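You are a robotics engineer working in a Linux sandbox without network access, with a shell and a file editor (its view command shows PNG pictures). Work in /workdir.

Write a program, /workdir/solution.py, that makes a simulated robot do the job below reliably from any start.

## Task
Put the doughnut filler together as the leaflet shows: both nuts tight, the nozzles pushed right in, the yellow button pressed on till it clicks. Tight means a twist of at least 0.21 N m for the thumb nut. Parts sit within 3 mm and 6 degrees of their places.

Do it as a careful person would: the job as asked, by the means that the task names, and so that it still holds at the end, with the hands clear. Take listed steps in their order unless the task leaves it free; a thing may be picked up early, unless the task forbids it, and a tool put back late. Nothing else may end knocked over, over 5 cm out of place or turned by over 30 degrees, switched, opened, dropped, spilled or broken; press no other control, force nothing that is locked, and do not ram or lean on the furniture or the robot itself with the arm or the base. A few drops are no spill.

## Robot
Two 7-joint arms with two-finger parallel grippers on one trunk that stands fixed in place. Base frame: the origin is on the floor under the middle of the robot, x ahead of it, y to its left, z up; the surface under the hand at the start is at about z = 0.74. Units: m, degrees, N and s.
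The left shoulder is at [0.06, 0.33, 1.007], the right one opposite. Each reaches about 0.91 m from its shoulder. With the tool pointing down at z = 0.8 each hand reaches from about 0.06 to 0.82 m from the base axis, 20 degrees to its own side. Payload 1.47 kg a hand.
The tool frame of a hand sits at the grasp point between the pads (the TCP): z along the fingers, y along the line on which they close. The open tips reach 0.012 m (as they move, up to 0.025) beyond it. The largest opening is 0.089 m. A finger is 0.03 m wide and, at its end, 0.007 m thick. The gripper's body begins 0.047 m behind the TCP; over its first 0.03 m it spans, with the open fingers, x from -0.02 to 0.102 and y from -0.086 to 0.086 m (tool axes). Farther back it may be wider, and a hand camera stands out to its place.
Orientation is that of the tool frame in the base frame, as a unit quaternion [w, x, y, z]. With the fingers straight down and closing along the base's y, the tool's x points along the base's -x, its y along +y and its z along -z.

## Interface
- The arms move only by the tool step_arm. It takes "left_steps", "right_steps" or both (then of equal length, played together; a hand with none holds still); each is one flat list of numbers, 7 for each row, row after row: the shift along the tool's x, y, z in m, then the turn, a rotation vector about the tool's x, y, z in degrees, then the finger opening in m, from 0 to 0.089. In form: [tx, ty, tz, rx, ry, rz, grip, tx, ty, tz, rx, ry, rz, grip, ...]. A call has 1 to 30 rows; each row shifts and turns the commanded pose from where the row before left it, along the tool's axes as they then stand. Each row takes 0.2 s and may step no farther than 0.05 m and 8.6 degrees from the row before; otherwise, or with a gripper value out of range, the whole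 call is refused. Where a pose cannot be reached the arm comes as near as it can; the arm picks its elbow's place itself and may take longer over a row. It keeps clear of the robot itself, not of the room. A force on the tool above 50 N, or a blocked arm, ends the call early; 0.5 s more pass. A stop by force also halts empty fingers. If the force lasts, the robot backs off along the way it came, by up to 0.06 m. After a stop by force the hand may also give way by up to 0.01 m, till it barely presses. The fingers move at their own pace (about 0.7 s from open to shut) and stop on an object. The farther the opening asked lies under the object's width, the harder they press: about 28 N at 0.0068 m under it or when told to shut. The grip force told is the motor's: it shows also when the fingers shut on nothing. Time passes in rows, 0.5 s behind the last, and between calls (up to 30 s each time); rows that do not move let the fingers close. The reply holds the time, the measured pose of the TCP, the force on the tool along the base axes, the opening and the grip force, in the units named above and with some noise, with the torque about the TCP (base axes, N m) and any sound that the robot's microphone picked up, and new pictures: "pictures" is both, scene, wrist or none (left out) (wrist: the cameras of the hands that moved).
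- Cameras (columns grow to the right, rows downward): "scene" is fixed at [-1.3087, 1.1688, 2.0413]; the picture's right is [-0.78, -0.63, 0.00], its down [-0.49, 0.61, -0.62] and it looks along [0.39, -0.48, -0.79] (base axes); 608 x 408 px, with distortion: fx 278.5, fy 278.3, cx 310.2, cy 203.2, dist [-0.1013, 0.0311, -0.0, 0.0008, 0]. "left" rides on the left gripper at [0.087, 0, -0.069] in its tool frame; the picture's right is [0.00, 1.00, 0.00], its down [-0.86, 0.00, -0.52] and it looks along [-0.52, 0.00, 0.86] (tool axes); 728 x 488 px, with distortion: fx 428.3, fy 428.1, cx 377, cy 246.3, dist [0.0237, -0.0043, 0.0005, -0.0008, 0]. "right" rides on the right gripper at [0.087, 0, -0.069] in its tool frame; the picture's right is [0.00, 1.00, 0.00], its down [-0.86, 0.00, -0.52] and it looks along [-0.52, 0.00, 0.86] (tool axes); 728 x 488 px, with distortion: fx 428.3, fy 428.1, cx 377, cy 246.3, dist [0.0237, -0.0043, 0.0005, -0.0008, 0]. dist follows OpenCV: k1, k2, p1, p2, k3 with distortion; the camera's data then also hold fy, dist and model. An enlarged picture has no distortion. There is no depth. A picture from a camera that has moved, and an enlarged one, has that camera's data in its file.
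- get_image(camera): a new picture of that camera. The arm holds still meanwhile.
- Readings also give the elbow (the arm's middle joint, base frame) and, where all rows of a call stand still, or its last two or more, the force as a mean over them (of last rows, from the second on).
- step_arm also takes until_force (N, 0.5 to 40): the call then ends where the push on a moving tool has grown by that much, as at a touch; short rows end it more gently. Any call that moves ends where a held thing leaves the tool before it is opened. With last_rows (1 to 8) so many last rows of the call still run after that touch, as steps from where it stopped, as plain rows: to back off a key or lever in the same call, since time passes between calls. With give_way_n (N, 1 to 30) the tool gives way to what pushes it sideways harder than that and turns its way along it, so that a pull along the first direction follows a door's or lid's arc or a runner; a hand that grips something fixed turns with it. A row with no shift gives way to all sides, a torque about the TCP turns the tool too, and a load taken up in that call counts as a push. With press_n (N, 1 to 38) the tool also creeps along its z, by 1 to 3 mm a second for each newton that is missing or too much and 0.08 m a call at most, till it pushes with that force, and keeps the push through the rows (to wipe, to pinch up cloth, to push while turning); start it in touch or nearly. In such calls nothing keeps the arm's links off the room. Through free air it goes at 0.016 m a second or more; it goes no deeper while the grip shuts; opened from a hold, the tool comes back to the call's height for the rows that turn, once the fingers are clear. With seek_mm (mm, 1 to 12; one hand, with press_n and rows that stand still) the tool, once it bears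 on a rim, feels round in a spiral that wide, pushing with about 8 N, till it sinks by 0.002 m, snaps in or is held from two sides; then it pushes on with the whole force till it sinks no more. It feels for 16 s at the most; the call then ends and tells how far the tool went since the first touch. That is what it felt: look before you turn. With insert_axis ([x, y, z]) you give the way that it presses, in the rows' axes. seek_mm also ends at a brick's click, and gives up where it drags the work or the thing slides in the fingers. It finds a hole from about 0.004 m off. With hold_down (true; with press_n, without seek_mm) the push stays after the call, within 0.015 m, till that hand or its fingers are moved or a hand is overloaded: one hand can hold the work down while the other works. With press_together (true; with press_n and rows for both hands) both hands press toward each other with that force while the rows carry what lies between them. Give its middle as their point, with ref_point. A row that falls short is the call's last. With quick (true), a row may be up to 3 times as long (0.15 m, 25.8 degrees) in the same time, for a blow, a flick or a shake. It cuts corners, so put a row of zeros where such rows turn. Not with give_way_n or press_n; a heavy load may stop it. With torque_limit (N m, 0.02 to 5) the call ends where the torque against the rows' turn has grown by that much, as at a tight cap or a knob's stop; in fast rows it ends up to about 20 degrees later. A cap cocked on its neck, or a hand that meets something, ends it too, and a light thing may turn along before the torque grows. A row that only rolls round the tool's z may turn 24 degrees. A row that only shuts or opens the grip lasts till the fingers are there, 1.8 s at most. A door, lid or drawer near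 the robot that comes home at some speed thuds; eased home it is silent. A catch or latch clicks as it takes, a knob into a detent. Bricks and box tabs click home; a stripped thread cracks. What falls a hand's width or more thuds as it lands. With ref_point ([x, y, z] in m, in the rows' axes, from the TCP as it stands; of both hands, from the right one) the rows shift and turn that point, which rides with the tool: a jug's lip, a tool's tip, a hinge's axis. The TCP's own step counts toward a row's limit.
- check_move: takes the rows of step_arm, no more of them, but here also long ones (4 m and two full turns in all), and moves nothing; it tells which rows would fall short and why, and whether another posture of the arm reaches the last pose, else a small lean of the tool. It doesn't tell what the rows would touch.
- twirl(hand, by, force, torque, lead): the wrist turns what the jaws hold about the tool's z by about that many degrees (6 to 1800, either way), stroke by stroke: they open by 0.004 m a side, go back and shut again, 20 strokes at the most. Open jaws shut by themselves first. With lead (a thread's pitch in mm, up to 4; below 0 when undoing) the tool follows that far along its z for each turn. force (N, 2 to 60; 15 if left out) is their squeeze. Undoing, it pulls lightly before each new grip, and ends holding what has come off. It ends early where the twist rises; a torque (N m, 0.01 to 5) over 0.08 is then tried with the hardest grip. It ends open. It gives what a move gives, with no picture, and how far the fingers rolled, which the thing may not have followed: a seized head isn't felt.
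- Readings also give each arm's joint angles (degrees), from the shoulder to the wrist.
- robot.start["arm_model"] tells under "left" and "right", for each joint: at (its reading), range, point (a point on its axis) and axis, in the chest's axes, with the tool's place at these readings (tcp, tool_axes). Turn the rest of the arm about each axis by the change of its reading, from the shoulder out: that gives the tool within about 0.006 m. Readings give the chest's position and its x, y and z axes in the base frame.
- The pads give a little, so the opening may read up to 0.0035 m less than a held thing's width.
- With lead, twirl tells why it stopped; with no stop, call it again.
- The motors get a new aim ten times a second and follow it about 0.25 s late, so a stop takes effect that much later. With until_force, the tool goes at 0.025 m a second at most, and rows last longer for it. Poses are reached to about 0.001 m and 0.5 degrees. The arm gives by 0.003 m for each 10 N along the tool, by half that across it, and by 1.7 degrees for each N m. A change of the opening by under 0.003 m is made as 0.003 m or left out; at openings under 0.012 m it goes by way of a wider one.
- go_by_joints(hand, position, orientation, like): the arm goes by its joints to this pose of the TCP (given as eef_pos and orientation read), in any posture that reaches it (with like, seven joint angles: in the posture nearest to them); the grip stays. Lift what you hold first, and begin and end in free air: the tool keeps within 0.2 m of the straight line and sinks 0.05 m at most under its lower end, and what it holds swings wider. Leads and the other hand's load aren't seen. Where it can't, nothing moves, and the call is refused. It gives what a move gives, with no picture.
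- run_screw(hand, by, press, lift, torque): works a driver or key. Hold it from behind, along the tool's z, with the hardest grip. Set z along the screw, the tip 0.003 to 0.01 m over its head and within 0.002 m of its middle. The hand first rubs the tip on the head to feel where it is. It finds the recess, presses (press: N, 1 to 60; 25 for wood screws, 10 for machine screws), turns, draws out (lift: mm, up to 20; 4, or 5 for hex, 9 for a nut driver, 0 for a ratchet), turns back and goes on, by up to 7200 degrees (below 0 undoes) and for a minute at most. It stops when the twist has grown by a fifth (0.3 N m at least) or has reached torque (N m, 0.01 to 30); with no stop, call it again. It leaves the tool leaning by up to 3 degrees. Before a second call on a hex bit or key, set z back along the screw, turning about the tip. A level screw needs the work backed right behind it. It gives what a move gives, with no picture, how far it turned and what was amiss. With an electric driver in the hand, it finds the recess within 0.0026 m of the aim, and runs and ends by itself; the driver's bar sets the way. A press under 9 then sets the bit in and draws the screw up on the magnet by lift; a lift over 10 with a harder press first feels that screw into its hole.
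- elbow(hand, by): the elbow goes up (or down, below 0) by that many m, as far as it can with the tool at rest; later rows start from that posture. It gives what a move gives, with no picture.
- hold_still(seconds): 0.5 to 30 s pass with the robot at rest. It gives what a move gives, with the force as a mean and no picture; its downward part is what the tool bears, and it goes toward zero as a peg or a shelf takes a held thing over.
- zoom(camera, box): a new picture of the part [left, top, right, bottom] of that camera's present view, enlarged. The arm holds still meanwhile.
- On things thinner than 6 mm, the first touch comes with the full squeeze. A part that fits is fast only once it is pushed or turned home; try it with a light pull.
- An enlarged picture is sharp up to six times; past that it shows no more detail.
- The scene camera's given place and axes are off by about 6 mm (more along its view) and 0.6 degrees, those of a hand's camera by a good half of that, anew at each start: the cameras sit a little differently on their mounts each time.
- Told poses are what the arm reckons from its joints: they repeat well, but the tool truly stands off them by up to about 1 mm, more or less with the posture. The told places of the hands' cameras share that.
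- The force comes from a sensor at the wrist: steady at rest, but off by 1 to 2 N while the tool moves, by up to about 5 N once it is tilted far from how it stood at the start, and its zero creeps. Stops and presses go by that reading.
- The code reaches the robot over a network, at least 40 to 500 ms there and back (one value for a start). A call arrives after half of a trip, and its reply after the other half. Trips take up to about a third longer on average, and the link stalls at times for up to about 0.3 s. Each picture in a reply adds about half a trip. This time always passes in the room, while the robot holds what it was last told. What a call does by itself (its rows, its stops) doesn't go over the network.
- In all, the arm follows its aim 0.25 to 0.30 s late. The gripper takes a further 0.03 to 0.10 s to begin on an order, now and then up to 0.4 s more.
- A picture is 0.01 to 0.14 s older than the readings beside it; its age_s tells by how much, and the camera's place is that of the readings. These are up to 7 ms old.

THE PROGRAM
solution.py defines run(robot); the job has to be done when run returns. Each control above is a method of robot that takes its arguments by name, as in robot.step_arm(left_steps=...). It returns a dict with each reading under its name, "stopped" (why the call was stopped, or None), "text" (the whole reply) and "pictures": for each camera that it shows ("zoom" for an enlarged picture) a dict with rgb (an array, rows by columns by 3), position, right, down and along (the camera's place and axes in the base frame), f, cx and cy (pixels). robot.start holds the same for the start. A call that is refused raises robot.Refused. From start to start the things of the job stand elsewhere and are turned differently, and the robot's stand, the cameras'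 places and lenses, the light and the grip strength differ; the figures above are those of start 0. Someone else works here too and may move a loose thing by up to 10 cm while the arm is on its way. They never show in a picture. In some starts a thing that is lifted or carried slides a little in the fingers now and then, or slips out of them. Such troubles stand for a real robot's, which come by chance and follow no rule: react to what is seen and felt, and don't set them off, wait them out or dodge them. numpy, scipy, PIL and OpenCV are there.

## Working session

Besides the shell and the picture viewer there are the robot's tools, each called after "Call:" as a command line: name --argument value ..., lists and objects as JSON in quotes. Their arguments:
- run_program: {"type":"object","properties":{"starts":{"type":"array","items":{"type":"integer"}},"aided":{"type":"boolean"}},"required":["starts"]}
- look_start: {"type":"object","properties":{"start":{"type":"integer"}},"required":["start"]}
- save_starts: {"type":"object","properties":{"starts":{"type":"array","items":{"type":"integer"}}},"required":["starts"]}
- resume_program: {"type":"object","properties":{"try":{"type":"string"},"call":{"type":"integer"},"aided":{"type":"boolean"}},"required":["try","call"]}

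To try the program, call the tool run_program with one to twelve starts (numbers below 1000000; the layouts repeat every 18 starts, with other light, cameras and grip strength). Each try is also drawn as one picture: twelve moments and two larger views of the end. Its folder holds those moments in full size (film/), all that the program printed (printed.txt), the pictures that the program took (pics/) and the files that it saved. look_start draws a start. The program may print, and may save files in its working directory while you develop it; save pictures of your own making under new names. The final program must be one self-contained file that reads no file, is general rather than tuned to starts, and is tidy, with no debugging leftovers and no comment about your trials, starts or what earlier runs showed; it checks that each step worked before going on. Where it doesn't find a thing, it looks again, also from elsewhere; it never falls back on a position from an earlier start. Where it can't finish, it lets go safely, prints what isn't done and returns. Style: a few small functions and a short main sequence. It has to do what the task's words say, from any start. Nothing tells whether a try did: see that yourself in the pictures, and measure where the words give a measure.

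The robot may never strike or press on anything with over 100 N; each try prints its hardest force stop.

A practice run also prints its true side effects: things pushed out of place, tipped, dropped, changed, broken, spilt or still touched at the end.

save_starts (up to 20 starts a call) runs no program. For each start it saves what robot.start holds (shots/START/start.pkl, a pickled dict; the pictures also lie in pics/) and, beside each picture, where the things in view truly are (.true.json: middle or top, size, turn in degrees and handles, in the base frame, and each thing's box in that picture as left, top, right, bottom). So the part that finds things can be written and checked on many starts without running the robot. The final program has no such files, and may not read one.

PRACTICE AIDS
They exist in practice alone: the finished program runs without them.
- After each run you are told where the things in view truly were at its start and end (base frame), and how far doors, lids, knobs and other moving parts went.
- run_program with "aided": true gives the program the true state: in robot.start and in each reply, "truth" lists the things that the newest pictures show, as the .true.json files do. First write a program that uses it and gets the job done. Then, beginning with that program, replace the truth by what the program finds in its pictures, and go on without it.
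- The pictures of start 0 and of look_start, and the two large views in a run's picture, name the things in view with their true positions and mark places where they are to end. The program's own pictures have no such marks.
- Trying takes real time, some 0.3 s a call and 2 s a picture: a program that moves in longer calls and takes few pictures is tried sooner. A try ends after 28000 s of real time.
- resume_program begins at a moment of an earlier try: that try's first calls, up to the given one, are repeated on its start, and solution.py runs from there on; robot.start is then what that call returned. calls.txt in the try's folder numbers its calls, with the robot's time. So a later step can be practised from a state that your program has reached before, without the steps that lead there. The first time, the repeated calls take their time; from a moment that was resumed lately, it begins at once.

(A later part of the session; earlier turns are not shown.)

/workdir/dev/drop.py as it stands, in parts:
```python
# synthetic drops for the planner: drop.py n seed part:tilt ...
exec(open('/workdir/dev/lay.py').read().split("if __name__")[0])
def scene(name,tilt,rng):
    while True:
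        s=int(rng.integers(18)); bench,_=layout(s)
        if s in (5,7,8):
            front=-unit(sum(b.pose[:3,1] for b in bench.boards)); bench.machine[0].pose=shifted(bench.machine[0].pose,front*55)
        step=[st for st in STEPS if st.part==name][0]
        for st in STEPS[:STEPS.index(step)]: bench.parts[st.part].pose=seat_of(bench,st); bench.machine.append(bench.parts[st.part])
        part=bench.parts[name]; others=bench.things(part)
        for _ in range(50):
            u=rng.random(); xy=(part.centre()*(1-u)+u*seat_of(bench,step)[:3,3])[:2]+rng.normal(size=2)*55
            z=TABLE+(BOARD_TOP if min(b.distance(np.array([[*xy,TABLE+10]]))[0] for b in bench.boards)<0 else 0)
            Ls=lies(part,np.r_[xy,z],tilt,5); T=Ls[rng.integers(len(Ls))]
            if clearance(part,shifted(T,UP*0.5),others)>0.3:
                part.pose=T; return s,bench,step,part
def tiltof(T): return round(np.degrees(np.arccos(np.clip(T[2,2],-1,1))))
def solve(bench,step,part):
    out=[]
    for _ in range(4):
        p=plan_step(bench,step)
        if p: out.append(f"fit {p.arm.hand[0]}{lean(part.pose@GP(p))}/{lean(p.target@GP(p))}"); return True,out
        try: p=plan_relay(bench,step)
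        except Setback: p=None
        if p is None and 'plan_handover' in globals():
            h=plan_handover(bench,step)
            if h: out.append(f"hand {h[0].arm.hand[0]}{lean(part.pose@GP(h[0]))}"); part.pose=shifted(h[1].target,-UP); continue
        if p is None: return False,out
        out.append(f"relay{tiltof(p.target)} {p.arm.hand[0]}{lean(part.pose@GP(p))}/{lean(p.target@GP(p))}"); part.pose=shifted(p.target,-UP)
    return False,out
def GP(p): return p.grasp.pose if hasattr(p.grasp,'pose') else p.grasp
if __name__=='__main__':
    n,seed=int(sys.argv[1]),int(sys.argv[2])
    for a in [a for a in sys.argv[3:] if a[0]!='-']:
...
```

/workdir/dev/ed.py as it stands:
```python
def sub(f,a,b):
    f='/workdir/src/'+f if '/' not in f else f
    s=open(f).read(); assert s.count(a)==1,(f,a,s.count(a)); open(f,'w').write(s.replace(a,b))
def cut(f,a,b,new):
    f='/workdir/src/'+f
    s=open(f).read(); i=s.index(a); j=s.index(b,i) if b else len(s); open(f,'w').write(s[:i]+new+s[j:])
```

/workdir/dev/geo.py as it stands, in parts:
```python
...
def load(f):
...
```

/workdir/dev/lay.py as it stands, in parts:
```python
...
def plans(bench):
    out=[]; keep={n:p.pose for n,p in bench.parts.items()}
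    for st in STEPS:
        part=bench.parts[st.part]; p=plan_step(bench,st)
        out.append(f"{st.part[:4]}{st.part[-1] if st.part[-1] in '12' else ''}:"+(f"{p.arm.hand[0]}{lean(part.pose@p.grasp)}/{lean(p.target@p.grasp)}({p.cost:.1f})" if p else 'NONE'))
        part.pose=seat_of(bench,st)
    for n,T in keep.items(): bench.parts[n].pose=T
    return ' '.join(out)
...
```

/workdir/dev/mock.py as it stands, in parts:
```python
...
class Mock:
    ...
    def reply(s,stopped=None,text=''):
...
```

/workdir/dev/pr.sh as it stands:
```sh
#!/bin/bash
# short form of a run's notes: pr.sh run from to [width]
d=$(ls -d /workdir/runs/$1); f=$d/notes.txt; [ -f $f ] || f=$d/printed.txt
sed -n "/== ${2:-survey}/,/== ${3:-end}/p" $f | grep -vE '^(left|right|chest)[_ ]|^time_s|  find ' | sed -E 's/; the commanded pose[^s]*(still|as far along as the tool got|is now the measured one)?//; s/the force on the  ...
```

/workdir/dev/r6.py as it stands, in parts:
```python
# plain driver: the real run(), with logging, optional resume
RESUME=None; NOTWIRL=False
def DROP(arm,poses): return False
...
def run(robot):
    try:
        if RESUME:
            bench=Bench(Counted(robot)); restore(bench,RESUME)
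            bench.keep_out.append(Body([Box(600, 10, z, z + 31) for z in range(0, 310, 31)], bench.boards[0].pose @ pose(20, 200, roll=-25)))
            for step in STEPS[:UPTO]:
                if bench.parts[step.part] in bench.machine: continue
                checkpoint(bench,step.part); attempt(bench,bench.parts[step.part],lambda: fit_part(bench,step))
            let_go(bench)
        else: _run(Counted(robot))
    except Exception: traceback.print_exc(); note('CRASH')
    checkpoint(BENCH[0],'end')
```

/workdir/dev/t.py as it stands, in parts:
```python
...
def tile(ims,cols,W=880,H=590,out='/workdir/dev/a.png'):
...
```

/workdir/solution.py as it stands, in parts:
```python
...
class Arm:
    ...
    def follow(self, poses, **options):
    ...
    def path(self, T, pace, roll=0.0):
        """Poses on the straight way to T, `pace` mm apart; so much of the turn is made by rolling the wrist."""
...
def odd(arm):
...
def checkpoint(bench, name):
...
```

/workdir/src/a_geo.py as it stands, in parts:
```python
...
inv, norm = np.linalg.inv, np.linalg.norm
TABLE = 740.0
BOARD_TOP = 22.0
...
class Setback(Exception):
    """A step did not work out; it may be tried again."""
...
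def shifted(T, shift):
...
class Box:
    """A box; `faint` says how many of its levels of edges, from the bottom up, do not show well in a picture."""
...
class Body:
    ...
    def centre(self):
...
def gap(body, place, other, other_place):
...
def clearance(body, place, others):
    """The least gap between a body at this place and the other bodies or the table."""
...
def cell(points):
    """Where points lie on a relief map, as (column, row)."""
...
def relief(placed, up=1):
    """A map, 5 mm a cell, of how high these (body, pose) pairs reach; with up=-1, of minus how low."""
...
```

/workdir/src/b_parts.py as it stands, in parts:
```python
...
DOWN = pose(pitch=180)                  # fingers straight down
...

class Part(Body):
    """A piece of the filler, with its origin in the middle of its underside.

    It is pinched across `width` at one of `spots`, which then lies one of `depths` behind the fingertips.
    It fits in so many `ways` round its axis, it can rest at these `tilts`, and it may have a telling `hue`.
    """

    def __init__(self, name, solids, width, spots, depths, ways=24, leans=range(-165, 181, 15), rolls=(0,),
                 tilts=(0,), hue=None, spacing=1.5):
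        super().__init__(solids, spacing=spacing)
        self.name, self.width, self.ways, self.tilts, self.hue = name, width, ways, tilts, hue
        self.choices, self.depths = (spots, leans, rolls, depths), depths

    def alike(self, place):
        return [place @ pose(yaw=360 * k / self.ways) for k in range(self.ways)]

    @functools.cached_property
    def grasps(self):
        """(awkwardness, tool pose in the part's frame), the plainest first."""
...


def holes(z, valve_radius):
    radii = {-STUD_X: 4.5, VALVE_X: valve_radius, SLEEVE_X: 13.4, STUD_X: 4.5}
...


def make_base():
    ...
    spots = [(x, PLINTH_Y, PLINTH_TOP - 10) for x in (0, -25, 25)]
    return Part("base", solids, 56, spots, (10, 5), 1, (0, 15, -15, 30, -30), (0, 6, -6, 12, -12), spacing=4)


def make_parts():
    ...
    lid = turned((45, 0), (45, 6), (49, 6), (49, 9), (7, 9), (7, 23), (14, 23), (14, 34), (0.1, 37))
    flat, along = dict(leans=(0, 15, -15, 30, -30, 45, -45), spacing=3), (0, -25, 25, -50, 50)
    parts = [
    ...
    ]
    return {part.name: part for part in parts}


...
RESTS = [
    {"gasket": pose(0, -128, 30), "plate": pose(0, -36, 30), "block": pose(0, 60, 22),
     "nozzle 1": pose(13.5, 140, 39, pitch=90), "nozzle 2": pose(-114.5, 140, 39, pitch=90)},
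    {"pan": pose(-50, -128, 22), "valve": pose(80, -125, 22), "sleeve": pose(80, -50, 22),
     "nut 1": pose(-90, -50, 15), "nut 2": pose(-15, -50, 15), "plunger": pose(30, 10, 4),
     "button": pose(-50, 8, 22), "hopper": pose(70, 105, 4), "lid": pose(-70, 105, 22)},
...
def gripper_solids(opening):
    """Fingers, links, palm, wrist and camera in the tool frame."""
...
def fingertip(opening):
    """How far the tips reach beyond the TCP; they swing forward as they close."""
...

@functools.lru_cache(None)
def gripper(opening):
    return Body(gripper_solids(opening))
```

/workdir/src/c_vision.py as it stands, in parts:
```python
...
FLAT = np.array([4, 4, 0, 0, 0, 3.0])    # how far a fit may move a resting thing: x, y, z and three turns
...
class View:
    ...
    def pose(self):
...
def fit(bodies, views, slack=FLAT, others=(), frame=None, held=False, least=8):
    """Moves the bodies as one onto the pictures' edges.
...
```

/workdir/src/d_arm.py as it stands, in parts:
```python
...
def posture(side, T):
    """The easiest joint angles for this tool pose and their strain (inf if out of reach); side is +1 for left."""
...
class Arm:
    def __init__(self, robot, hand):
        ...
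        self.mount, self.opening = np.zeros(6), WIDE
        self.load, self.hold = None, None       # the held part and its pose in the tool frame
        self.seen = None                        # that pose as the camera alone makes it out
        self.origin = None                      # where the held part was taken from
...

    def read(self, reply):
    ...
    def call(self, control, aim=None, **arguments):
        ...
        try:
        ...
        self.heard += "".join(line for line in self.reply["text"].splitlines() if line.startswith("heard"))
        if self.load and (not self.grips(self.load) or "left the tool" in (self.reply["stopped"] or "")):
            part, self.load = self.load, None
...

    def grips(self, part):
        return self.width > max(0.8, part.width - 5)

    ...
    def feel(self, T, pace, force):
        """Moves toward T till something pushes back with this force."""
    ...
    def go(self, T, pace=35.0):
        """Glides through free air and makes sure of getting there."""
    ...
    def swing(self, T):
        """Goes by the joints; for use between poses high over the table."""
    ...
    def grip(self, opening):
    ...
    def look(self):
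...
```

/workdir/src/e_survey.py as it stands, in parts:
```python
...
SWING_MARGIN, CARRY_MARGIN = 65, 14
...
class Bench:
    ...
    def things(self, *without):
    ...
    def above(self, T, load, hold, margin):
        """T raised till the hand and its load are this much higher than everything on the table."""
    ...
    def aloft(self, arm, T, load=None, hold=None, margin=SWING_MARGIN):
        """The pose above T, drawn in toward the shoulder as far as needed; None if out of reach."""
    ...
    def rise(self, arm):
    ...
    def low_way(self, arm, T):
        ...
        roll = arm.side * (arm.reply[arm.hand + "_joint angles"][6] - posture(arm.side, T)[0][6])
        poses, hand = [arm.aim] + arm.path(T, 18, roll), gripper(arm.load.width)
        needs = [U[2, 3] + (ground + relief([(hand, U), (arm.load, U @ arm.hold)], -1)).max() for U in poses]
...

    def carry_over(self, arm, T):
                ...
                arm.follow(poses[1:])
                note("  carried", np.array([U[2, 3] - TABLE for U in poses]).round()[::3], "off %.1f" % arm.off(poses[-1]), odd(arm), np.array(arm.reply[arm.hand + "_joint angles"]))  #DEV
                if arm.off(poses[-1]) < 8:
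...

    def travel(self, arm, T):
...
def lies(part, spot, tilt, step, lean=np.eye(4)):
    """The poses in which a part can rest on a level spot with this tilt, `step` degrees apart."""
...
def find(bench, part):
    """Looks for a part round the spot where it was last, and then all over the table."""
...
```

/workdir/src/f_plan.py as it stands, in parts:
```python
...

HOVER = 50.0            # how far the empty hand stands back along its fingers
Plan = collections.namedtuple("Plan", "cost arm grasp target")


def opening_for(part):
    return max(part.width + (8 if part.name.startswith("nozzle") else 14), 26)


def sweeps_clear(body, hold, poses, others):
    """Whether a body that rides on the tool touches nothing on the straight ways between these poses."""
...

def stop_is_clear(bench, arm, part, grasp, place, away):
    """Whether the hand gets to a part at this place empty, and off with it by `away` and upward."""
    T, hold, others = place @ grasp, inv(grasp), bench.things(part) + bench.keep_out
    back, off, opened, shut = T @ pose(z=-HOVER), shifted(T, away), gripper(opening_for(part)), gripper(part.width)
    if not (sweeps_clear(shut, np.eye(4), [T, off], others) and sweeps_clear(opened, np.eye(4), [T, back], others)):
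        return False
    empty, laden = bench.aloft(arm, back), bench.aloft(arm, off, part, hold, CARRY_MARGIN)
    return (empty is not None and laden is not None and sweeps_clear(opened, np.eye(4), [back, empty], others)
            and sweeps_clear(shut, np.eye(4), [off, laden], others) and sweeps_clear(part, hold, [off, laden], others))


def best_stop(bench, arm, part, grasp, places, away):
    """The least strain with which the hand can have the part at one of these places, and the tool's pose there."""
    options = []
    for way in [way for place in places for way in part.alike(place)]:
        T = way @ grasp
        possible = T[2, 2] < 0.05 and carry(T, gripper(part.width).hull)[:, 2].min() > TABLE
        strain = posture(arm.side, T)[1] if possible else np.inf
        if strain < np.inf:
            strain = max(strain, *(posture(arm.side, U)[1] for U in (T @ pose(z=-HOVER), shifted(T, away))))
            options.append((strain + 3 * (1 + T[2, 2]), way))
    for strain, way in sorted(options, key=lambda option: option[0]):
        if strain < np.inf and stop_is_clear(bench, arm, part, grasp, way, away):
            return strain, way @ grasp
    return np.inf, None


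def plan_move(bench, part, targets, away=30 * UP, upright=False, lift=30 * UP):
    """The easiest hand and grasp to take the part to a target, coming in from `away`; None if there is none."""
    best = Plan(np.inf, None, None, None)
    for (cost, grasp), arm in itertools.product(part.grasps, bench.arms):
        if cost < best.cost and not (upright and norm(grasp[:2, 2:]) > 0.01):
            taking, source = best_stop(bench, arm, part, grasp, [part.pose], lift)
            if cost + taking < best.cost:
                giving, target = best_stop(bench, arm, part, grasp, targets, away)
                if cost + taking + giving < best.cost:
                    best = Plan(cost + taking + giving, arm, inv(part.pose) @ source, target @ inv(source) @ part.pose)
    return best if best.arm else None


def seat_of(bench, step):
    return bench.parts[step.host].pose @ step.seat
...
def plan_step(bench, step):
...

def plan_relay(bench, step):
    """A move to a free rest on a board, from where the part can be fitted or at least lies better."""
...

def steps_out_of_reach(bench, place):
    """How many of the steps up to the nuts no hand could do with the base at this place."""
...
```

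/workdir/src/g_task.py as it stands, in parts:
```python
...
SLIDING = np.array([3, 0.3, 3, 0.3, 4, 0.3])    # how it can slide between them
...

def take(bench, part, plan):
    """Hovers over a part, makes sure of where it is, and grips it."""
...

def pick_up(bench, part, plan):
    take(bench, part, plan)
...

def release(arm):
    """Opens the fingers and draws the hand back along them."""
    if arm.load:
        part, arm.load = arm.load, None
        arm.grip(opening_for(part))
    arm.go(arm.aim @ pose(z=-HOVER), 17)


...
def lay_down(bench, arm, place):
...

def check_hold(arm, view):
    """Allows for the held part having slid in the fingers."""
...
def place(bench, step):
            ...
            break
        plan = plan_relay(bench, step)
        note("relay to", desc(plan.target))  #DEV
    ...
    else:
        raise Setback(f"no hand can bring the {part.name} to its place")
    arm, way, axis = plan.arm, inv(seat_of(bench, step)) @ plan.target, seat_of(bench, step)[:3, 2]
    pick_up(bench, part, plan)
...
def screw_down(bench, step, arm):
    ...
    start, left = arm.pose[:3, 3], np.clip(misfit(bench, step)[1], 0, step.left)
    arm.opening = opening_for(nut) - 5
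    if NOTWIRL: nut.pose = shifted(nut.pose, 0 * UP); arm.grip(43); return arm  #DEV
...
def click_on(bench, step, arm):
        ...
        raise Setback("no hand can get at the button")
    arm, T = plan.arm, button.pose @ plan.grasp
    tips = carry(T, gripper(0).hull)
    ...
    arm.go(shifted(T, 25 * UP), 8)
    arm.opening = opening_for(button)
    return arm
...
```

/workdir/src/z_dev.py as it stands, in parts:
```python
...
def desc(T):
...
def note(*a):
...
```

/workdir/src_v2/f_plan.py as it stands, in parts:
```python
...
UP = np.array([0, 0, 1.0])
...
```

```bash
cd /workdir && cp -r src src_bak_021 && cat > /tmp/e.py <<'EOF'
exec(open('/workdir/dev/ed.py').read())
cut('b_parts.py','class Part(Body):','def holes(','''Grasp = collections.namedtuple("Grasp", "cost pose width opening")      # the pose is the tool's, in the part's frame


class Part(Body):
    """A piece of the filler, with its origin in the middle of its underside.

    It is pinched across `width` at one of `spots`, which then lies one of `depths` behind the fingertips.
    Lying badly, it is taken by one of its `spares`: a width and a frame with its y across that width.
    It fits in so many `ways` round its axis, it can rest at these `tilts`, and it may have a telling `hue`.
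    """

    def __init__(self, name, solids, width, spots, depths, spares=(), ways=24, leans=range(-60, 61, 15), rolls=(0,),
                 tilts=(0,), hue=None, spacing=1.5, margin=14):
        super().__init__(solids, spacing=spacing)
        self.name, self.width, self.spares, self.ways, self.tilts, self.hue = name, width, spares, ways, tilts, hue
        self.spots, self.depths, self.leans, self.rolls, self.margin = spots, depths, leans, rolls, margin
        self.turns = np.array([pose(yaw=360 * k / ways) for k in range(ways)])

    def alike(self, place):
        return place @ self.turns

    def pinch(self, cost, frame, width, depth, offset, margin):
        """A list with the grasp down this frame's z in it; empty if the hand would touch the part elsewhere."""
        T = frame @ DOWN @ pose(offset, 0, depth - fingertip(width))
        clear = width < 5 or gap(self, np.eye(4), gripper(width + 3), T) > 0
        return [Grasp(cost + abs(offset) / 20, T, width, width + (margin if width > 10 else 22))] * int(clear)

    @functools.cached_property
    def grasps(self):
        """The grasps for fitting the part, the plainest first."""
        found, (offsets, flips) = [], ((0, 10, -10), (0,)) if self.ways > 2 else ((0,), (0, 180)[:3 - self.ways])
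        for spot, lean, roll, depth, offset, flip in itertools.product(
                self.spots, self.leans, self.rolls, self.depths, offsets, flips):
            cost = (norm(np.subtract(spot, self.spots[0])) + abs(depth - self.depths[0])) / 20
            cost += (abs(roll) + min(abs(lean), abs(abs(lean) - 90) + 15)) / 30
            found += self.pinch(cost, pose(*spot, flip, lean, roll), self.width, depth, offset, self.margin)
        return sorted(found, key=lambda grasp: grasp.cost)

    @functools.cached_property
    def spare_grasps(self):
        found = []
        for (width, frame), lean, depth, offset, flip in itertools.product(
                self.spares, range(0, 360, 15), (12, 6, 3), (0, 6, -6, 11, -11), (0, 180)):
            found += self.pinch((12 - depth) / 20, frame @ pose(0, 0, 0, flip, lean), width, depth, offset, 10)
        return found


''')
sub('b_parts.py','''Part("base", solids, 56, spots, (10, 5), 1, (0, 15, -15, 30, -30), (0, 6, -6, 12, -12), spacing=4)''','''Part("base", solids, 56, spots, (10, 5), (), 1, (0, 15, -15, 30, -30), (0, 6, -6, 12, -12), spacing=4)''')
cut('b_parts.py','    flat, along = dict(','    return {part.name','''    flat, along = dict(leans=range(-45, 46, 15), spacing=3), (0, -25, 25, -50, 50)

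    def ends(width, x, z, roll=0):
        return [(width, pose(side * x, 0, z, roll=roll)) for side in (-1, 1)]

    parts = [
        make_base(),
        Part("pan", pan, 56, [(x, 0, 20) for x in along[:3]], (12, 7), ends(56, 30, 10), 2, tilts=(0, 180), **flat),
        Part("block", [Box(184, 56, 0, 42)] + holes(42, 10.4) + ports, 56, [(x, 0, 30) for x in along], (18, 8),
             ends(56, 40, 21) + ends(42, 40, 21, 90), 1, tilts=(0, 90, 180, 270), **flat),
        Part("valve", valve, 12, [(0, 0, 22), (0, 0, 24)], (4.5, 9), [(19.4, pose(z=5))], tilts=(0, 102), hue=0),
        Part("sleeve", sleeve, 25, [(0, 0, 25), (0, 0, 18)], (7, 4), [(25, pose(z=7))], tilts=(0, 90)),
        Part("gasket", [Box(184, 52, 0, 3)] + holes(3, 10.3), 52, [(x, 0, 1.5) for x in along], (4, 1), (), 1, hue=22, **flat),
        Part("plate", [Box(184, 56, 0, 8)] + holes(8, 13.4) + collar, 56, [(x, 0, 4) for x in along], (5, 2),
             ends(56, 40, 4), 1, tilts=(0, 180), **flat),
        *(Part(f"nut {n}", nut, 28.5, [(0, 0, 23)], (4.5, 9), [(16.4, pose(z=7))], tilts=(0, 71, 90, 180)) for n in (1, 2)),
        *(Part(f"nozzle {n}", nozzle, 17, [(0, 0, 40.5)], (7, 11, 4), (), 72, [*range(-150, -29, 15), *range(30, 151, 15)],
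               tilts=(90,), margin=8) for n in (1, 2)),
        Part("plunger", plunger, 15.2, [(0, 0, 72), (0, 0, 55)], (12, 5), [(15.2, pose(z=35))], tilts=(0, 90)),
        Part("button", button, 38, [(0, 0, 20)], (10, 5), [(23, pose(z=6))], tilts=(0, 65, 90, 180), hue=50, spacing=2),
        Part("hopper", hopper, 4, [(0, 45.6, 128), (0, -45.6, 128)], (16, 8), [(36.6, pose(z=27)), (26, pose(z=12))],
             tilts=(0, 65, 90, 180), spacing=4),
        Part("lid", lid, 28, [(0, 0, 28)], (11, 5), [(9, pose(40, 0, 4.5, roll=90))], tilts=(0, 144), spacing=3),
    ]
''')
# arm
sub('d_arm.py','''        self.load, self.hold = None, None       # the held part and its pose in the tool frame
''','''        self.load, self.grasp = None, None      # the held part and how it was pinched
        self.hold = None                        # its pose in the tool frame
''')
sub('d_arm.py','not self.grips(self.load) or','not self.grips() or')
sub('d_arm.py','''    def grips(self, part):
        return self.width > max(0.8, part.width - 5)''','''    def grips(self):
        return self.width > max(0.8, self.grasp.width - 5)''')
sub('e_survey.py','gripper(arm.load.width)','gripper(arm.grasp.width)')
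# plan
cut('f_plan.py','def opening_for(','def sweeps_clear(','')
cut('f_plan.py','def stop_is_clear(','def seat_of(','''def stop_is_clear(bench, arm, part, grasp, place, away):
    """Whether the hand gets to a part at this place empty, and off with it by `away` and upward."""
    T, hold, others = place @ grasp.pose, inv(grasp.pose), bench.things(part) + bench.keep_out
    back, off, opened, shut = T @ pose(z=-HOVER), shifted(T, away), gripper(grasp.opening), gripper(grasp.width)
    if not (sweeps_clear(shut, np.eye(4), [T, off], others) and sweeps_clear(opened, np.eye(4), [T, back], others)):
        return False
    empty, laden = bench.aloft(arm, back), bench.aloft(arm, off, part, hold, CARRY_MARGIN)
    return (empty is not None and laden is not None and sweeps_clear(opened, np.eye(4), [back, empty], others)
            and sweeps_clear(shut, np.eye(4), [off, laden], others) and sweeps_clear(part, hold, [off, laden], others))


def best_stop(bench, arm, part, grasp, places, away=30 * UP):
    """The least strain with which the hand can have the part at one of these places, and the tool's pose there."""
    options, ground = [], bench.boards + bench.machine[:part is not bench.machine[0]]
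    for way in [way for place in places for way in part.alike(place)]:
        T = way @ grasp.pose
        if T[2, 2] < -0.45 and clearance(fingers(grasp.width), T, ground) > 0.4:
            strain = posture(arm.side, T)[1]
            if strain < np.inf:
                strain = max(strain, *(posture(arm.side, U)[1] for U in (T @ pose(z=-HOVER), shifted(T, away))))
                options.append((strain + 3 * (1 + T[2, 2]), way))
    for strain, way in sorted(options, key=lambda option: option[0]):
        if strain < np.inf and stop_is_clear(bench, arm, part, grasp, way, away):
            return strain, way @ grasp.pose
    return np.inf, None


def plan_move(bench, part, targets, away=30 * UP, upright=False, lift=30 * UP):
    """The easiest hand and grasp to take the part to a target, coming in from `away`; None if there is none."""
    best = Plan(np.inf, None, None, None)
    for grasp, arm in itertools.product(part.grasps, bench.arms):
        if grasp.cost < best.cost and not (upright and norm(grasp.pose[:2, 2:]) > 0.01):
            taking, source = best_stop(bench, arm, part, grasp, [part.pose], lift)
            if grasp.cost + taking < best.cost:
                giving, target = best_stop(bench, arm, part, grasp, targets, away)
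                if grasp.cost + taking + giving < best.cost:
                    grasp = grasp._replace(pose=inv(part.pose) @ source)
                    best = Plan(grasp.cost + taking + giving, arm, grasp, target @ inv(grasp.pose))
    return best if best.arm else None


''')
cut('f_plan.py','def plan_relay(','def steps_out_of_reach(','''def good_rests(bench, step):
    """A few free places, on the boards or before the robot, from which a hand can fit the part."""
    part, found = bench.parts[step.part], []
    start, others = part.pose, bench.things(part)
    spots = [(board.pose @ rest)[:3, 3] for board, rests in zip(bench.boards, RESTS)
             for rest in rests.values() if rest[2, 3] == BOARD_TOP]
    spots += [np.array([x, y, TABLE]) for x in (400, 500) for y in range(-200, 201, 100)]
    for spot in sorted(spots, key=lambda spot: norm(spot[:2] - [430, seat_of(bench, step)[1, 3] / 2])):
        for part.pose in lies(part, spot, part.tilts[0], 90):
            if len(found) < 6 and clearance(part, shifted(part.pose, 10 * UP), others) > 9.5 and plan_step(bench, step):
                found.append(shifted(part.pose, UP))
    part.pose = start
    return found


def hands_clear(first, second):
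    """Whether one hand can come and take a part from the other, and that one can then let go and leave."""
    for mover, other in ((first, second), (second, first)):
        for back in (0, 15, 30, 60):
            if gap(gripper(mover.opening), mover.pose @ pose(z=-back), gripper(other.width), other.pose) < 3:
                return False
    return True


def meeting_place(bench, part, grasps):
    """Where in the free air the part is best passed from hand to hand, given each arm's grasp; None if nowhere."""
    options = []
    for turn in Rotation.random(3000, 0).as_matrix():
        if all(turn[1] @ grasp.pose[:3, 2] * arm.side < -0.6 and turn[2] @ grasp.pose[:3, 2] < 0.1 for arm, grasp in grasps):
            place = np.block([[turn, np.c_[[420, 0, 1000]]], [0, 0, 0, 1]])
            tools = [place @ grasp.pose for _, grasp in grasps]
            raised = max(bench.above(T, part, inv(T) @ place, SWING_MARGIN)[2, 3] - T[2, 3] for T in tools)
            place = shifted(place, raised * UP)
            options.append((max(posture(arm.side, place @ grasp.pose @ pose(z=-back))[1]
                                for arm, grasp in grasps for back in (0, STAND_OFF)), place))
    strain, place = min(options, key=lambda option: option[0], default=(np.inf, None))
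    return place if strain < 2.5 else None


def plan_handover(bench, part, rests):
    """Plans for one hand to hold out a part that lies badly, and for the other to take it to a rest."""
    spares = sorted(part.spare_grasps, key=lambda grasp: grasp.cost + 3 * (part.alike(part.pose) @ grasp.pose)[:, 2, 2].min())
    for giver, taker in itertools.permutations(sorted(bench.arms, key=lambda arm: -arm.side * part.centre()[1])):
        seconds = [(grasp, best_stop(bench, taker, part, grasp, rests)[1]) for grasp in part.grasps[:30]]
        firsts = ((grasp, best_stop(bench, giver, part, grasp, [part.pose])[1]) for grasp in spares)
        firsts = (grasp._replace(pose=inv(part.pose) @ T) for grasp, T in firsts if T is not None)
        for first in itertools.islice(firsts, 40):
            for (second, T), turn in itertools.product(seconds, part.turns[::1 + part.ways // 8]):
                second = second._replace(pose=turn @ second.pose)
                if T is not None and first.pose[:3, 2] @ second.pose[:3, 2] < 0.2 and hands_clear(first, second):
                    place = meeting_place(bench, part, [(giver, first), (taker, second)])
                    if place is not None:
                        return Plan(0, giver, first, place), Plan(0, taker, second, T @ inv(second.pose))
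    raise Setback(f"no hand can bring the {part.name} to its place")


''')
sub('f_plan.py','''HOVER = 50.0            # how far the empty hand stands back along its fingers
''','''HOVER, STAND_OFF = 50.0, 120.0      # how far a hand stands back along its fingers from a part, and from the other hand
''')
s=open('/workdir/src/b_parts.py').read()
s+='''

@functools.lru_cache(None)
def fingers(opening):
    return Body(gripper_solids(opening)[:8:4])
'''
open('/workdir/src/b_parts.py','w').write(s)
EOF
python3 /tmp/e.py && cat > /tmp/e2.py <<'EOF'
exec(open('/workdir/dev/ed.py').read())
cut('g_task.py','def take(bench, part, plan):','def pick_up(','''def close_on(arm, part, grasp):
    """Moves the open fingers in round a part and grips it."""
    T = part.pose @ grasp.pose
    arm.go(T @ pose(z=-30))
    arm.feel(T, 5, 8)
    if arm.off(T) > 3:
        note("  met", arm.reply["stopped"], desc(inv(T) @ arm.pose))  #DEV
        raise Setback(f"the fingers met something on the way to the {part.name}")
    arm.grasp = grasp
    arm.grip(grasp.width - 8)
    note("  gripped", arm.width, arm.reply[arm.hand + "_grasp_force"], "force", arm.force, "off", desc(inv(T) @ arm.pose))  #DEV
    if not arm.grips() or arm.width > grasp.width + 8:
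        raise Setback(f"the {part.name} is not between the fingers")
    arm.load, arm.hold, arm.origin = part, inv(arm.pose) @ part.pose, None


def take(bench, part, plan):
    """Hovers over a part, makes sure of where it is, and grips it."""
    arm, expected = plan.arm, part.pose
    arm.opening = plan.grasp.opening
    bench.travel(arm, expected @ plan.grasp.pose @ pose(z=-HOVER))
    turn = 4 if part.name.startswith("nut") else part.ways <= 2 or expected[2, 2] < 0.99
    view = arm.look()
    quality = fit([part], [view], FLAT * [1, 1, 1, 1, 1, turn], bench.things())
    note("pick", part.name, arm.hand, "lean %.0f" % np.degrees(np.arccos(-arm.pose[2, 2].clip(-1, 1))), "view", view.index, "q %.2f" % quality, "moved", desc(inv(expected) @ part.pose))  #DEV
    if quality < 0.2:
        part.pose = expected
        if part not in bench.found:
            raise Setback(f"the {part.name} is not where it was")
    close_on(arm, part, plan.grasp)


''')
sub('g_task.py','''def release(arm):
    """Opens the fingers and draws the hand back along them."""
    if arm.load:
        part, arm.load = arm.load, None
        arm.grip(opening_for(part))
    arm.go(arm.aim @ pose(z=-HOVER), 17)
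''','''def release(arm, back=HOVER):
    """Opens the fingers and draws the hand back along them."""
    if arm.load:
        arm.load = None
        arm.grip(arm.grasp.opening)
    arm.go(arm.aim @ pose(z=-back), 17)
''')
sub('g_task.py','def check_hold(','''def hand_over(bench, part, first, second):
    """Picks a part up with one hand and passes it to the other."""
    giver, taker = first.arm, second.arm
    pick_up(bench, part, first)
    bench.rise(giver)
    taker.grip(second.grasp.opening)
    taker.swing(first.target @ second.grasp.pose @ pose(z=-STAND_OFF))
    giver.swing(first.target @ inv(giver.hold) @ pose(z=-STAND_OFF))
    giver.go(first.target @ inv(giver.hold), 15)
    try:
        taker.go(part.pose @ second.grasp.pose @ pose(z=-HOVER))
        view, expected = taker.look(), part.pose
        quality = fit([part], [view], SLIDING + 1, [Body(gripper_solids(giver.width), giver.pose)], giver.pose)
        note("  handover view", view.index, "q %.2f" % quality, "moved", desc(inv(expected) @ part.pose), giver.force, taker.force)  #DEV
        if not quality > 0.3:
            part.pose = expected
        close_on(taker, part, second.grasp)
        taker.origin = second.target
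    except Setback:
        taker.grip(second.grasp.opening)
        release(taker, STAND_OFF)
        raise
    release(giver, STAND_OFF)


def shift_to_rest(bench, step):
    """Brings a part that no hand can fit from where it lies to a better rest."""
    part, rests = bench.parts[step.part], good_rests(bench, step)
    plan = plan_move(bench, part, rests)
    if plan:
        note("relay to", desc(plan.target))  #DEV
        pick_up(bench, part, plan)
    else:
        first, plan = plan_handover(bench, part, rests)
        note("handover at", desc(first.target), "to", desc(plan.target))  #DEV
        hand_over(bench, part, first, plan)
    lay_down(bench, plan.arm, plan.target)
    find(bench, part)


def check_hold(''')
cut('g_task.py','''        plan = plan_relay(bench, step)''','''    else:
        raise Setback(f"no hand can bring''','''        shift_to_rest(bench, step)
''')
sub('g_task.py','arm.opening = opening_for(nut) - 5','arm.opening = arm.grasp.opening - 5')
sub('g_task.py','arm, T = plan.arm, button.pose @ plan.grasp','arm, T = plan.arm, button.pose @ plan.grasp.pose')
sub('g_task.py','arm.opening = opening_for(button)','arm.opening = plan.grasp.opening')
sub('/workdir/dev/lay.py','lean(part.pose@p.grasp)}/{lean(p.target@p.grasp)','lean(part.pose@p.grasp.pose)}/{lean(p.target@p.grasp.pose)')
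cut('../dev/drop.py','        try: p=plan_relay','    return False,out\ndef GP','''        t=time.time(); rests=good_rests(bench,step); t1=time.time(); p=plan_move(bench,part,rests); t2=time.time()
        if p is None:
            try: h=plan_handover(bench,part,rests)
            except Setback: return False,out+[len(rests),'%.0f %.0f'%(t1-t,t2-t1)]
            out.append(f"hand {h[0].arm.hand[0]}{lean(part.pose@GP(h[0]))} c{h[0].grasp.cost:.1f} meet {lean(h[0].target@GP(h[0]))}/{lean(h[0].target@GP(h[1]))} z{h[0].target[2,3]:.0f} put {lean(h[1].target@GP(h[1]))} ({t1-t:.0f} {t2-t1:.0f} {time.time()-t2:.0f}s)"); part.pose=shifted(h[1].target,-UP); continue
        out.append(f"relay{tiltof(p.target)} {p.arm.hand[0]}{lean(part.pose@GP(p))}/{lean(p.target@GP(p))}"); part.pose=shifted(p.target,-UP)
''')
EOF
python3 /tmp/e2.py; grep -n "opening_for\|part.width\|load.width" src/*.py
export OMP_NUM_THREADS=1; (timeout 550 python3 dev/drop.py 6 0 nut_1:71 valve:102 plunger:90 plate:180 -v > /tmp/o1.txt 2>&1 &) ; timeout 550 python3 dev/drop.py 6 0 nozzle_1:90 button:65 nut_1:180 lid:144 -v > /tmp/o2.txt 2>&1; sleep 5; cat /tmp/o1.txt /tmp/o2.txt
```

```text
    0 lay 15 [ 584. -168.  753.] axis 135 near 10 False [6, '2 2'] 22s
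    1 lay 9 [537. 122. 753.] axis -130 near 15 True ['fit l11/60'] 5s
    2 lay 17 [415.  48. 753.] axis -65 near 15 True ['fit l41/30'] 4s
    3 lay 9 [482.  40. 775.] axis -5 near 15 True ['fit l26/45'] 6s
    4 lay 8 [645. -30. 753.] axis -135 near 5 False [6, '1 0'] 18s
    5 lay 12 [ 604. -147.  775.] axis 45 near 15 True ['fit r29/45'] 7s
nut_1:71 4/6 relays 2 62s
    0 lay 15 [ 462. -243.  770.] axis 170 near 15 True ['hand r3 c0.3 meet 60/49 z1000 put 15 (1 0 7s)', 'fit l0/0'] 9s
    1 lay 9 [480.  37. 770.] axis -130 near 15 True ['hand l3 c0.3 meet 55/52 z1000 put 15 (1 0 7s)', 'fit l0/0'] 9s
    2 lay 17 [ 367. -336.  748.] axis -110 near 13 True ['hand r3 c0.3 meet 60/49 z1000 put 15 (10 0 7s)', 'fit l0/0'] 19s
    3 lay 9 [416. -84. 770.] axis -5 near 15 True ['hand r3 c0.3 meet 60/49 z1000 put 15 (1 0 7s)', 'fit l0/0'] 9s
    4 lay 8 [ 593. -169.  770.] axis -135 near 15 True ['hand r3 c0.3 meet 60/49 z1000 put 15 (1 0 8s)', 'fit l0/0'] 9s
    5 lay 12 [ 379. -347.  748.] axis 45 near 15 True ['hand r3 c0.3 meet 60/49 z1000 put 15 (1 0 7s)', 'fit l0/0'] 9s
valve:102 6/6 relays 6 64s
    0 lay 15 [ 491. -244.  770.] axis 170 near 15 True ['fit r60/30'] 2s
    1 lay 9 [503.  40. 770.] axis -130 near 15 True ['fit r60/30'] 2s
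    2 lay 17 [ 494. -290.  770.] axis -110 near 15 True ['fit r33/60'] 1s
    3 lay 9 [491. -60. 770.] axis -5 near 15 True ['fit r30/60'] 0s
    4 lay 8 [638. -52. 748.] axis -155 near 10 True ['hand r0 c0.3 meet 59/40 z1000 put 0 (1 1 7s)', 'fit l0/0'] 10s
    5 lay 12 [ 600. -261.  770.] axis 45 near 4 True ['relay0 r30/60', 'fit l0/0'] 2s
plunger:90 6/6 relays 2 17s
    0 lay 15 [592. 173. 774.] axis 135 near 15 True ['hand l0 c0.0 meet 85/95 z1045 put 0 (1 0 2s)', 'fit r0/0'] 3s
    1 lay 9 [647. 574. 774.] axis -0 near 15 True ['hand l0 c0.0 meet 85/95 z1045 put 0 (1 0 2s)', 'fit l0/0'] 3s
    2 lay 17 [524. 329. 774.] axis 110 near 15 True ['hand l0 c0.0 meet 85/95 z1045 put 0 (1 0 2s)', 'fit l0/0'] 3s
    3 lay 9 [568. 518. 774.] axis 170 near 15 True ['hand l0 c0.0 meet 85/95 z1045 put 0 (1 0 2s)', 'fit l0/0'] 3s
    4 lay 8 [667. 335. 774.] axis -135 near 15 True ['hand l0 c0.0 meet 85/95 z1045 put 0 (1 0 2s)', 'fit l0/0'] 3s
    5 lay 12 [469. 247. 774.] axis 45 near 4 True ['hand l0 c0.0 meet 85/95 z1045 put 0 (1 0 2s)', 'fit l0/0'] 3s
plate:180 6/6 relays 6 19s
    0 lay 15 [731. 155. 770.] axis 135 near 15 True ['fit l0/0'] 1s
    1 lay 9 [813. 516. 748.] axis -0 near 15 False [6, '5 1'] 12s
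    2 lay 17 [702. 238. 748.] axis -145 near 15 False [6, '12 3'] 22s
    3 lay 9 [733. 461. 770.] axis 170 near 15 True ['fit l0/0'] 0s
    4 lay 8 [797. 293. 770.] axis -135 near 15 True ['fit l10/0'] 1s
    5 lay 12 [679.  46. 748.] axis 45 near 15 True ['fit l0/0'] 1s
nozzle_1:90 4/6 relays 2 38s
    0 lay 15 [ 601. -216.  778.] axis 135 near 9 True ['fit l20/45'] 4s
    1 lay 9 [502.  76. 778.] axis -130 near 15 True ['fit r50/15'] 2s
    2 lay 17 [498.  22. 756.] axis -65 near 15 True ['fit r35/30'] 7s
    3 lay 9 [490.  -4. 778.] axis -5 near 15 True ['fit r35/30'] 3s
    4 lay 8 [669. -47. 756.] axis -85 near 15 True ['fit r50/15'] 4s
    5 lay 12 [ 602. -225.  778.] axis 45 near 15 True ['fit r20/45'] 3s
button:65 6/6 relays 0 22s
    0 lay 15 [ 584. -168.  755.] axis -90 near 11 True ['hand r0 c0.3 meet 85/95 z1075 put 0 (2 0 9s)', 'fit l0/0'] 12s
    1 lay 9 [537. 122. 755.] axis -90 near 15 True ['hand l0 c0.3 meet 85/95 z1039 put 0 (1 0 8s)', 'fit l0/0'] 9s
    2 lay 17 [415.  48. 755.] axis -90 near 15 True ['hand l0 c0.3 meet 85/95 z1039 put 0 (1 0 7s)', 'fit l0/0'] 9s
    3 lay 9 [482.  40. 777.] axis -90 near 15 True ['hand l0 c0.3 meet 85/95 z1039 put 0 (1 0 8s)', 'fit l0/0'] 9s
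    4 lay 8 [645. -30. 755.] axis -90 near 4 True ['hand r0 c0.3 meet 85/95 z1075 put 0 (1 0 8s)', 'fit l0/0'] 9s
    5 lay 12 [ 604. -147.  777.] axis -90 near 15 True ['hand r0 c0.3 meet 85/95 z1075 put 0 (1 0 8s)', 'fit l0/0'] 9s
nut_1:180 6/6 relays 6 59s
    0 lay 15 [ 541. -261.  783.] axis -175 near 15 True ['hand r54 c0.0 meet 54/45 z1094 put 0 (1 0 6s)', 'fit l15/15'] 8s
    1 lay 9 [583. 101. 761.] axis -130 near 2 True ['hand l59 c0.0 meet 68/44 z1093 put 0 (1 0 6s)', 'fit l0/0'] 7s
    2 lay 17 [526.  36. 761.] axis -65 near 6 True ['hand l59 c0.0 meet 68/44 z1093 put 0 (2 0 7s)', 'fit l15/15'] 9s
    3 lay 9 [579.  18. 783.] axis -5 near 15 False [6, '1 0'] 14s
    4 lay 8 [771. -53. 761.] axis -135 near 4 True ['hand r55 c0.0 meet 54/40 z1091 put 0 (1 0 7s)', 'fit l0/0'] 8s
    5 lay 12 [ 664. -183.  783.] axis 45 near 15 True ['hand l59 c0.0 meet 52/58 z1100 put 0 (2 0 14s)', 'fit r15/15'] 16s
lid:144 5/6 relays 6 64s
```

```bash
cd /workdir && cat > dev/why.py <<'EOF'
exec(open('/workdir/dev/drop.py').read().split("if __name__=='__main__':\n    n,")[0])
def why(bench,part,grasps):
    from collections import Counter
    C=Counter(); names={id(b):getattr(b,'name','board') for b in bench.things()}; names.update({id(b):'keep%d'%i for i,b in enumerate(bench.keep_out)})
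    others=bench.things(part)+bench.keep_out
    for g in grasps:
      for way in part.alike(part.pose):
        T=way@g.pose
        if T[2,2]>-0.45: continue
        if clearance(fingers(g.width),T,[])<0.4: C['table']+=1; continue
        for arm in bench.arms:
            if posture(arm.side,T)[1]==np.inf: C[arm.hand+' reach']+=1; continue
            hit=[names[id(o)] for o in others for w in (g.width,g.opening) if gap(gripper(w),T,o,o.pose)<0.4]
            if hit: C['hit '+','.join(sorted(set(hit)))]+=1; continue
            if clearance(gripper(g.width),T,[])<0.4: C['body table']+=1; continue
            C[arm.hand+(' ok' if stop_is_clear(bench,arm,part,g,way,30*UP) else ' sweep')]+=1
    return C.most_common(12)
def plot(bench,part):
    im=relief([(b,b.pose) for b in bench.things()+bench.keep_out]); im=cv2.applyColorMap(np.uint8(np.clip((im-735)*1.6,0,255)),cv2.COLORMAP_TURBO)
    im=cv2.resize(im,None,fx=3,fy=3,interpolation=0); c=(cell(part.centre())*3).tolist(); cv2.circle(im,c,35,(255,255,255),1)
    return np.ascontiguousarray(im[max(0,c[1]-170):c[1]+170,max(0,c[0]-170):c[0]+170][::-1])
if __name__=='__main__':
  ims=[]
  for a in sys.argv[2:]:
    name,tilt,i=a.split(':'); name=name.replace('_',' ')
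    s,bench,step,part=scene(name,int(tilt),np.random.default_rng([int(sys.argv[1]),int(i)]))
    print(a,'lay',s,part.centre(),'\n  main',why(bench,part,part.grasps[::3]),'\n  spare',why(bench,part,part.spare_grasps[::3]),flush=True); ims.append(plot(bench,part))
  tile(ims,5,340,340)
EOF
OMP_NUM_THREADS=1 python3 dev/why.py 0 nozzle_1:90:1 nozzle_1:90:2 nut_1:71:0 nut_1:71:4 lid:144:3
```

```text
nozzle_1:90:1 lay 9 [813.49 516.41 748.5 ] 
  main [('table', 1061), ('right reach', 45), ('left reach', 35), ('hit keep2', 7), ('hit board,keep2', 3)] 
  spare []
nozzle_1:90:2 lay 17 [702.07 238.   748.5 ] 
  main [('table', 1061), ('right reach', 45), ('hit base,block,gasket,nut 2,plate', 11), ('hit keep2', 10), ('left reach', 7), ('hit block,gasket,plate', 4), ('hit block,gasket,nut 2,plate', 3), ('left sweep', 2), ('hit nut 2,plate', 2), ('hit base,nut 2,plate', 2), ('hit block', 1), ('hit keep2,plate', 1)] 
  spare []
nut_1:71:0 lay 15 [ 584.46 -168.25  752.82] 
  main [('table', 108), ('hit base,block,board,gasket,plate,sleeve', 16), ('hit base,block,gasket,pan,plate,sleeve', 10), ('hit base,block,gasket,plate,sleeve', 10), ('hit base,block,board,gasket,pan,plate,sleeve', 10), ('hit base,block,gasket,plate,sleeve,valve', 6), ('hit base,block,board,gasket,plate', 4)] 
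  spare [('table', 207), ('hit base,block,board,gasket,plate,sleeve', 5), ('left reach', 5), ('hit board', 4), ('hit block,board,gasket,plate', 4), ('hit base,block,board,gasket,plate', 2), ('hit block,board,gasket,plate,sleeve', 2)]
nut_1:71:4 lay 8 [644.5  -29.95 752.82] 
  main [('table', 108), ('hit base', 33), ('hit base,board', 12), ('left reach', 7), ('hit base,block,gasket,plate', 2), ('hit base,pan', 2)] 
  spare [('table', 207), ('hit base', 7), ('hit base,block,gasket,plate', 5), ('hit base,plate', 4), ('left reach', 3), ('hit base,gasket,plate', 2), ('right reach', 1)]
lid:144:3 lay 9 [578.64  18.4  783.11] 
  main [] 
  spare [('left reach', 739), ('right reach', 699), ('hit board', 25), ('right ok', 17)]
```

View /workdir/dev/a.png

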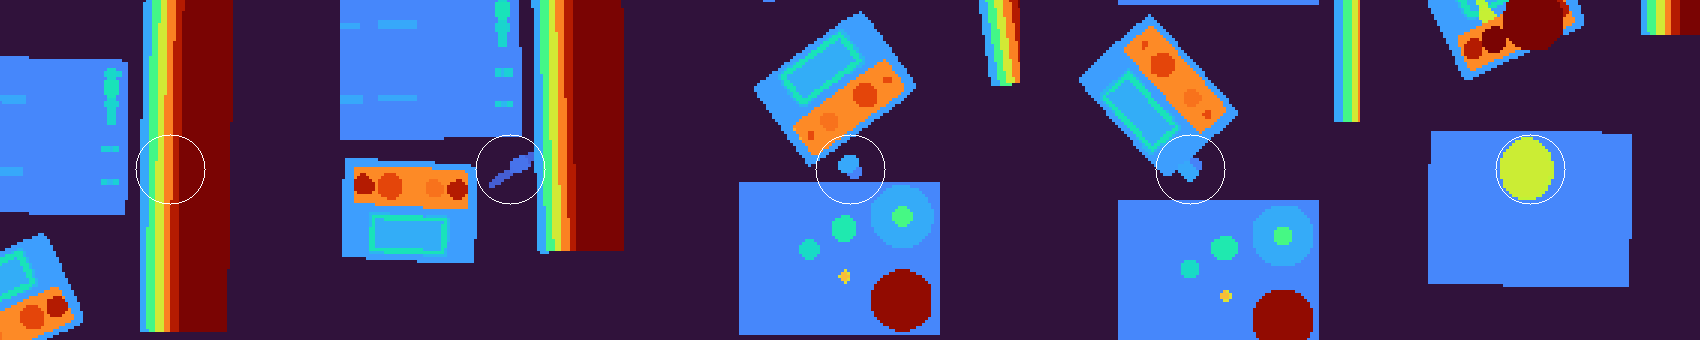

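```bash
cd /workdir && sed -i 's/others=bench.things(part)$/others=bench.things(part)+bench.keep_out/; s/if clearance(part,shifted(T,UP\*0.5),others)>0.3:/if clearance(part,shifted(T,UP*0.5),others)>0.3 and (inv(bench.boards[0].pose)@T)[1,3]<175:/' dev/drop.py && cat > /tmp/d.py <<'EOF'
exec(open('/workdir/dev/why.py').read().split("if __name__=='__main__':\n  ims")[0])
s,bench,step,part=scene('lid',144,np.random.default_rng([0,3])); print(s,part.centre())
rests=good_rests(bench,step); print([r[:3,3].round() for r in rests])
giver,taker=bench.arms[::-1]
seconds = [(grasp, best_stop(bench, taker, part, grasp, rests)[1]) for grasp in part.grasps[:30]]
print(sum(T is not None for g,T in seconds))
n=0
for g in part.spare_grasps:
    T=best_stop(bench,giver,part,g,[part.pose])[1]
    if T is not None:
        first=g._replace(pose=inv(part.pose)@T); n+=1
        ok=[(second._replace(pose=turn@second.pose)) for (second,U),turn in itertools.product(seconds[:3],part.turns[::4]) if U is not None and hands_clear(first,second._replace(pose=turn@second.pose))]
        print(lean(T),desc(first.pose).round(),len(ok),[meeting_place(bench,part,[(giver,first),(taker,o)]) is not None for o in ok[:4]])
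        if n>6: break
EOF
OMP_NUM_THREADS=1 python3 /tmp/d.py
```

```text
9 [578.64  18.4  783.11]
[array([450.,   6., 763.]), array([586.,   4., 763.]), array([ 451., -124.,  763.]), array([ 526., -125.,  763.]), array([683.,  22., 763.]), array([634., 569., 763.])]
28
```

```bash
cd /workdir && dev/pr.sh 021_start44 lid end 170 | head -20; export OMP_NUM_THREADS=1; nohup python3 dev/drop.py 12 1 pan:0 block:0 block:90 valve:0 valve:102 sleeve:0 sleeve:90 gasket:0 plate:0 plate:180 nut_1:0 nut_1:71 nut_2:90 nut_2:180 nozzle_1:90 nozzle_2:90 plunger:90 button:0 button:65 button:180 hopper:0 hopper:65 hopper:90 hopper:180 lid:0 lid:144 pan:180 > /tmp/o1.txt 2>&1 &
```

```text
[681 1583s] == lid 01:29:41 cpu 174
[685 1592s] pick lid right lean 30 view 112 q 0.43 moved [-0.41 -0.12 0. -0. 0. 0. ]
[688 1597s] gripped 27.5 19.6 force [ 0.8 0.5 -1. ] off [-0.72 0.35 -0.04 0.1 -0.06 0.11]
[689 1597s] held view 113 q 0.50 side [-0. 0.42 -0. 1.55 0. 0. ] seen [ 1.19 0.22 -1.92 -0.15 -0.42 -0.32]
[690 1599s] lifted 27.5 force [ 0.7 0.7 -2. ]
[692 1605s] carried [ 92. 76. 122. 197. 261. 311. 311. 311.] off 23.1 None [28.8 27.5 13.3 75.9 -7.6 46.7 -1.9]
[692 1605s] carry by joints
lid: the lid slipped out of the fingers
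[693 1607s] SETBACK [ 617.16 141.23 1050.7 -61.05 -0.05 -0.05]
[712 1661s] FIND lid 0.31 round [617.17 141.25] at [ 616.01 142.77 1015.87] [ 0. 0. -0.]
[729 1727s] FIND lid 0.31 round [611.62 90.53] at [ 616.9 141.98 1015.87] [ 0. -0. -0.]
[746 1793s] FIND lid 0.32 round [761.62 90.53] at [ 617.7 141.85 1015.87] [-0. -0. -0.]
[763 1859s] FIND lid 0.31 round [461.62 90.53] at [ 617.81 142.71 1015.87] [-0. -0. 0.]
[780 1927s] FIND lid 0.32 round [591.54 257.58] at [ 616. 142.74 1015.87] [ 0. 0. -0.]
[797 1992s] FIND lid 0.31 round [791.54 257.69] at [ 615.91 142.85 1015.87] [0. 0. 0.]
[816 2061s] FIND lid 0.63 round [ 591.36 -101.71] at [ 599.55 -204.25 783.11] [173.93 0. 144. ]
lid: no hand can bring the lid to its place
[816 2061s] SETBACK [ 598.4 -215.06 798.07 173.93 0. 144. ]
[823 2098s] FIND lid 0.64 round [ 599.55 -204.25] at [ 599.38 -204.21 783.11] [174.69 -0. 144. ]
lid: no hand can bring the lid to its place
```

```bash
cd /workdir && cat > /tmp/e.py <<'EOF'
exec(open('/workdir/dev/ed.py').read())
sub('e_survey.py','''                note("  carried"''','''                if 8 < arm.off(poses[-1]) < 40:
                    note("  carry short %.1f" % arm.off(poses[-1]), odd(arm))  #DEV
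                    arm.follow(arm.path(poses[-1], 10))
                note("  carried"''')
sub('/workdir/dev/r6.py','''                checkpoint(bench,step.part); attempt''','''                if step.part in LOST: bench.parts[step.part].pose=pose(*LOST[step.part],762); find(bench,bench.parts[step.part])
                checkpoint(bench,step.part); attempt''')
sub('/workdir/dev/r6.py','RESUME=None;','LOST={}; RESUME=None;')
EOF
python3 /tmp/e.py; python3 dev/mk.py r6 14 021_start44 lid; echo "LOST={'lid':(600,-204)}" >> solution.py
```

```text
resume at call 681
```

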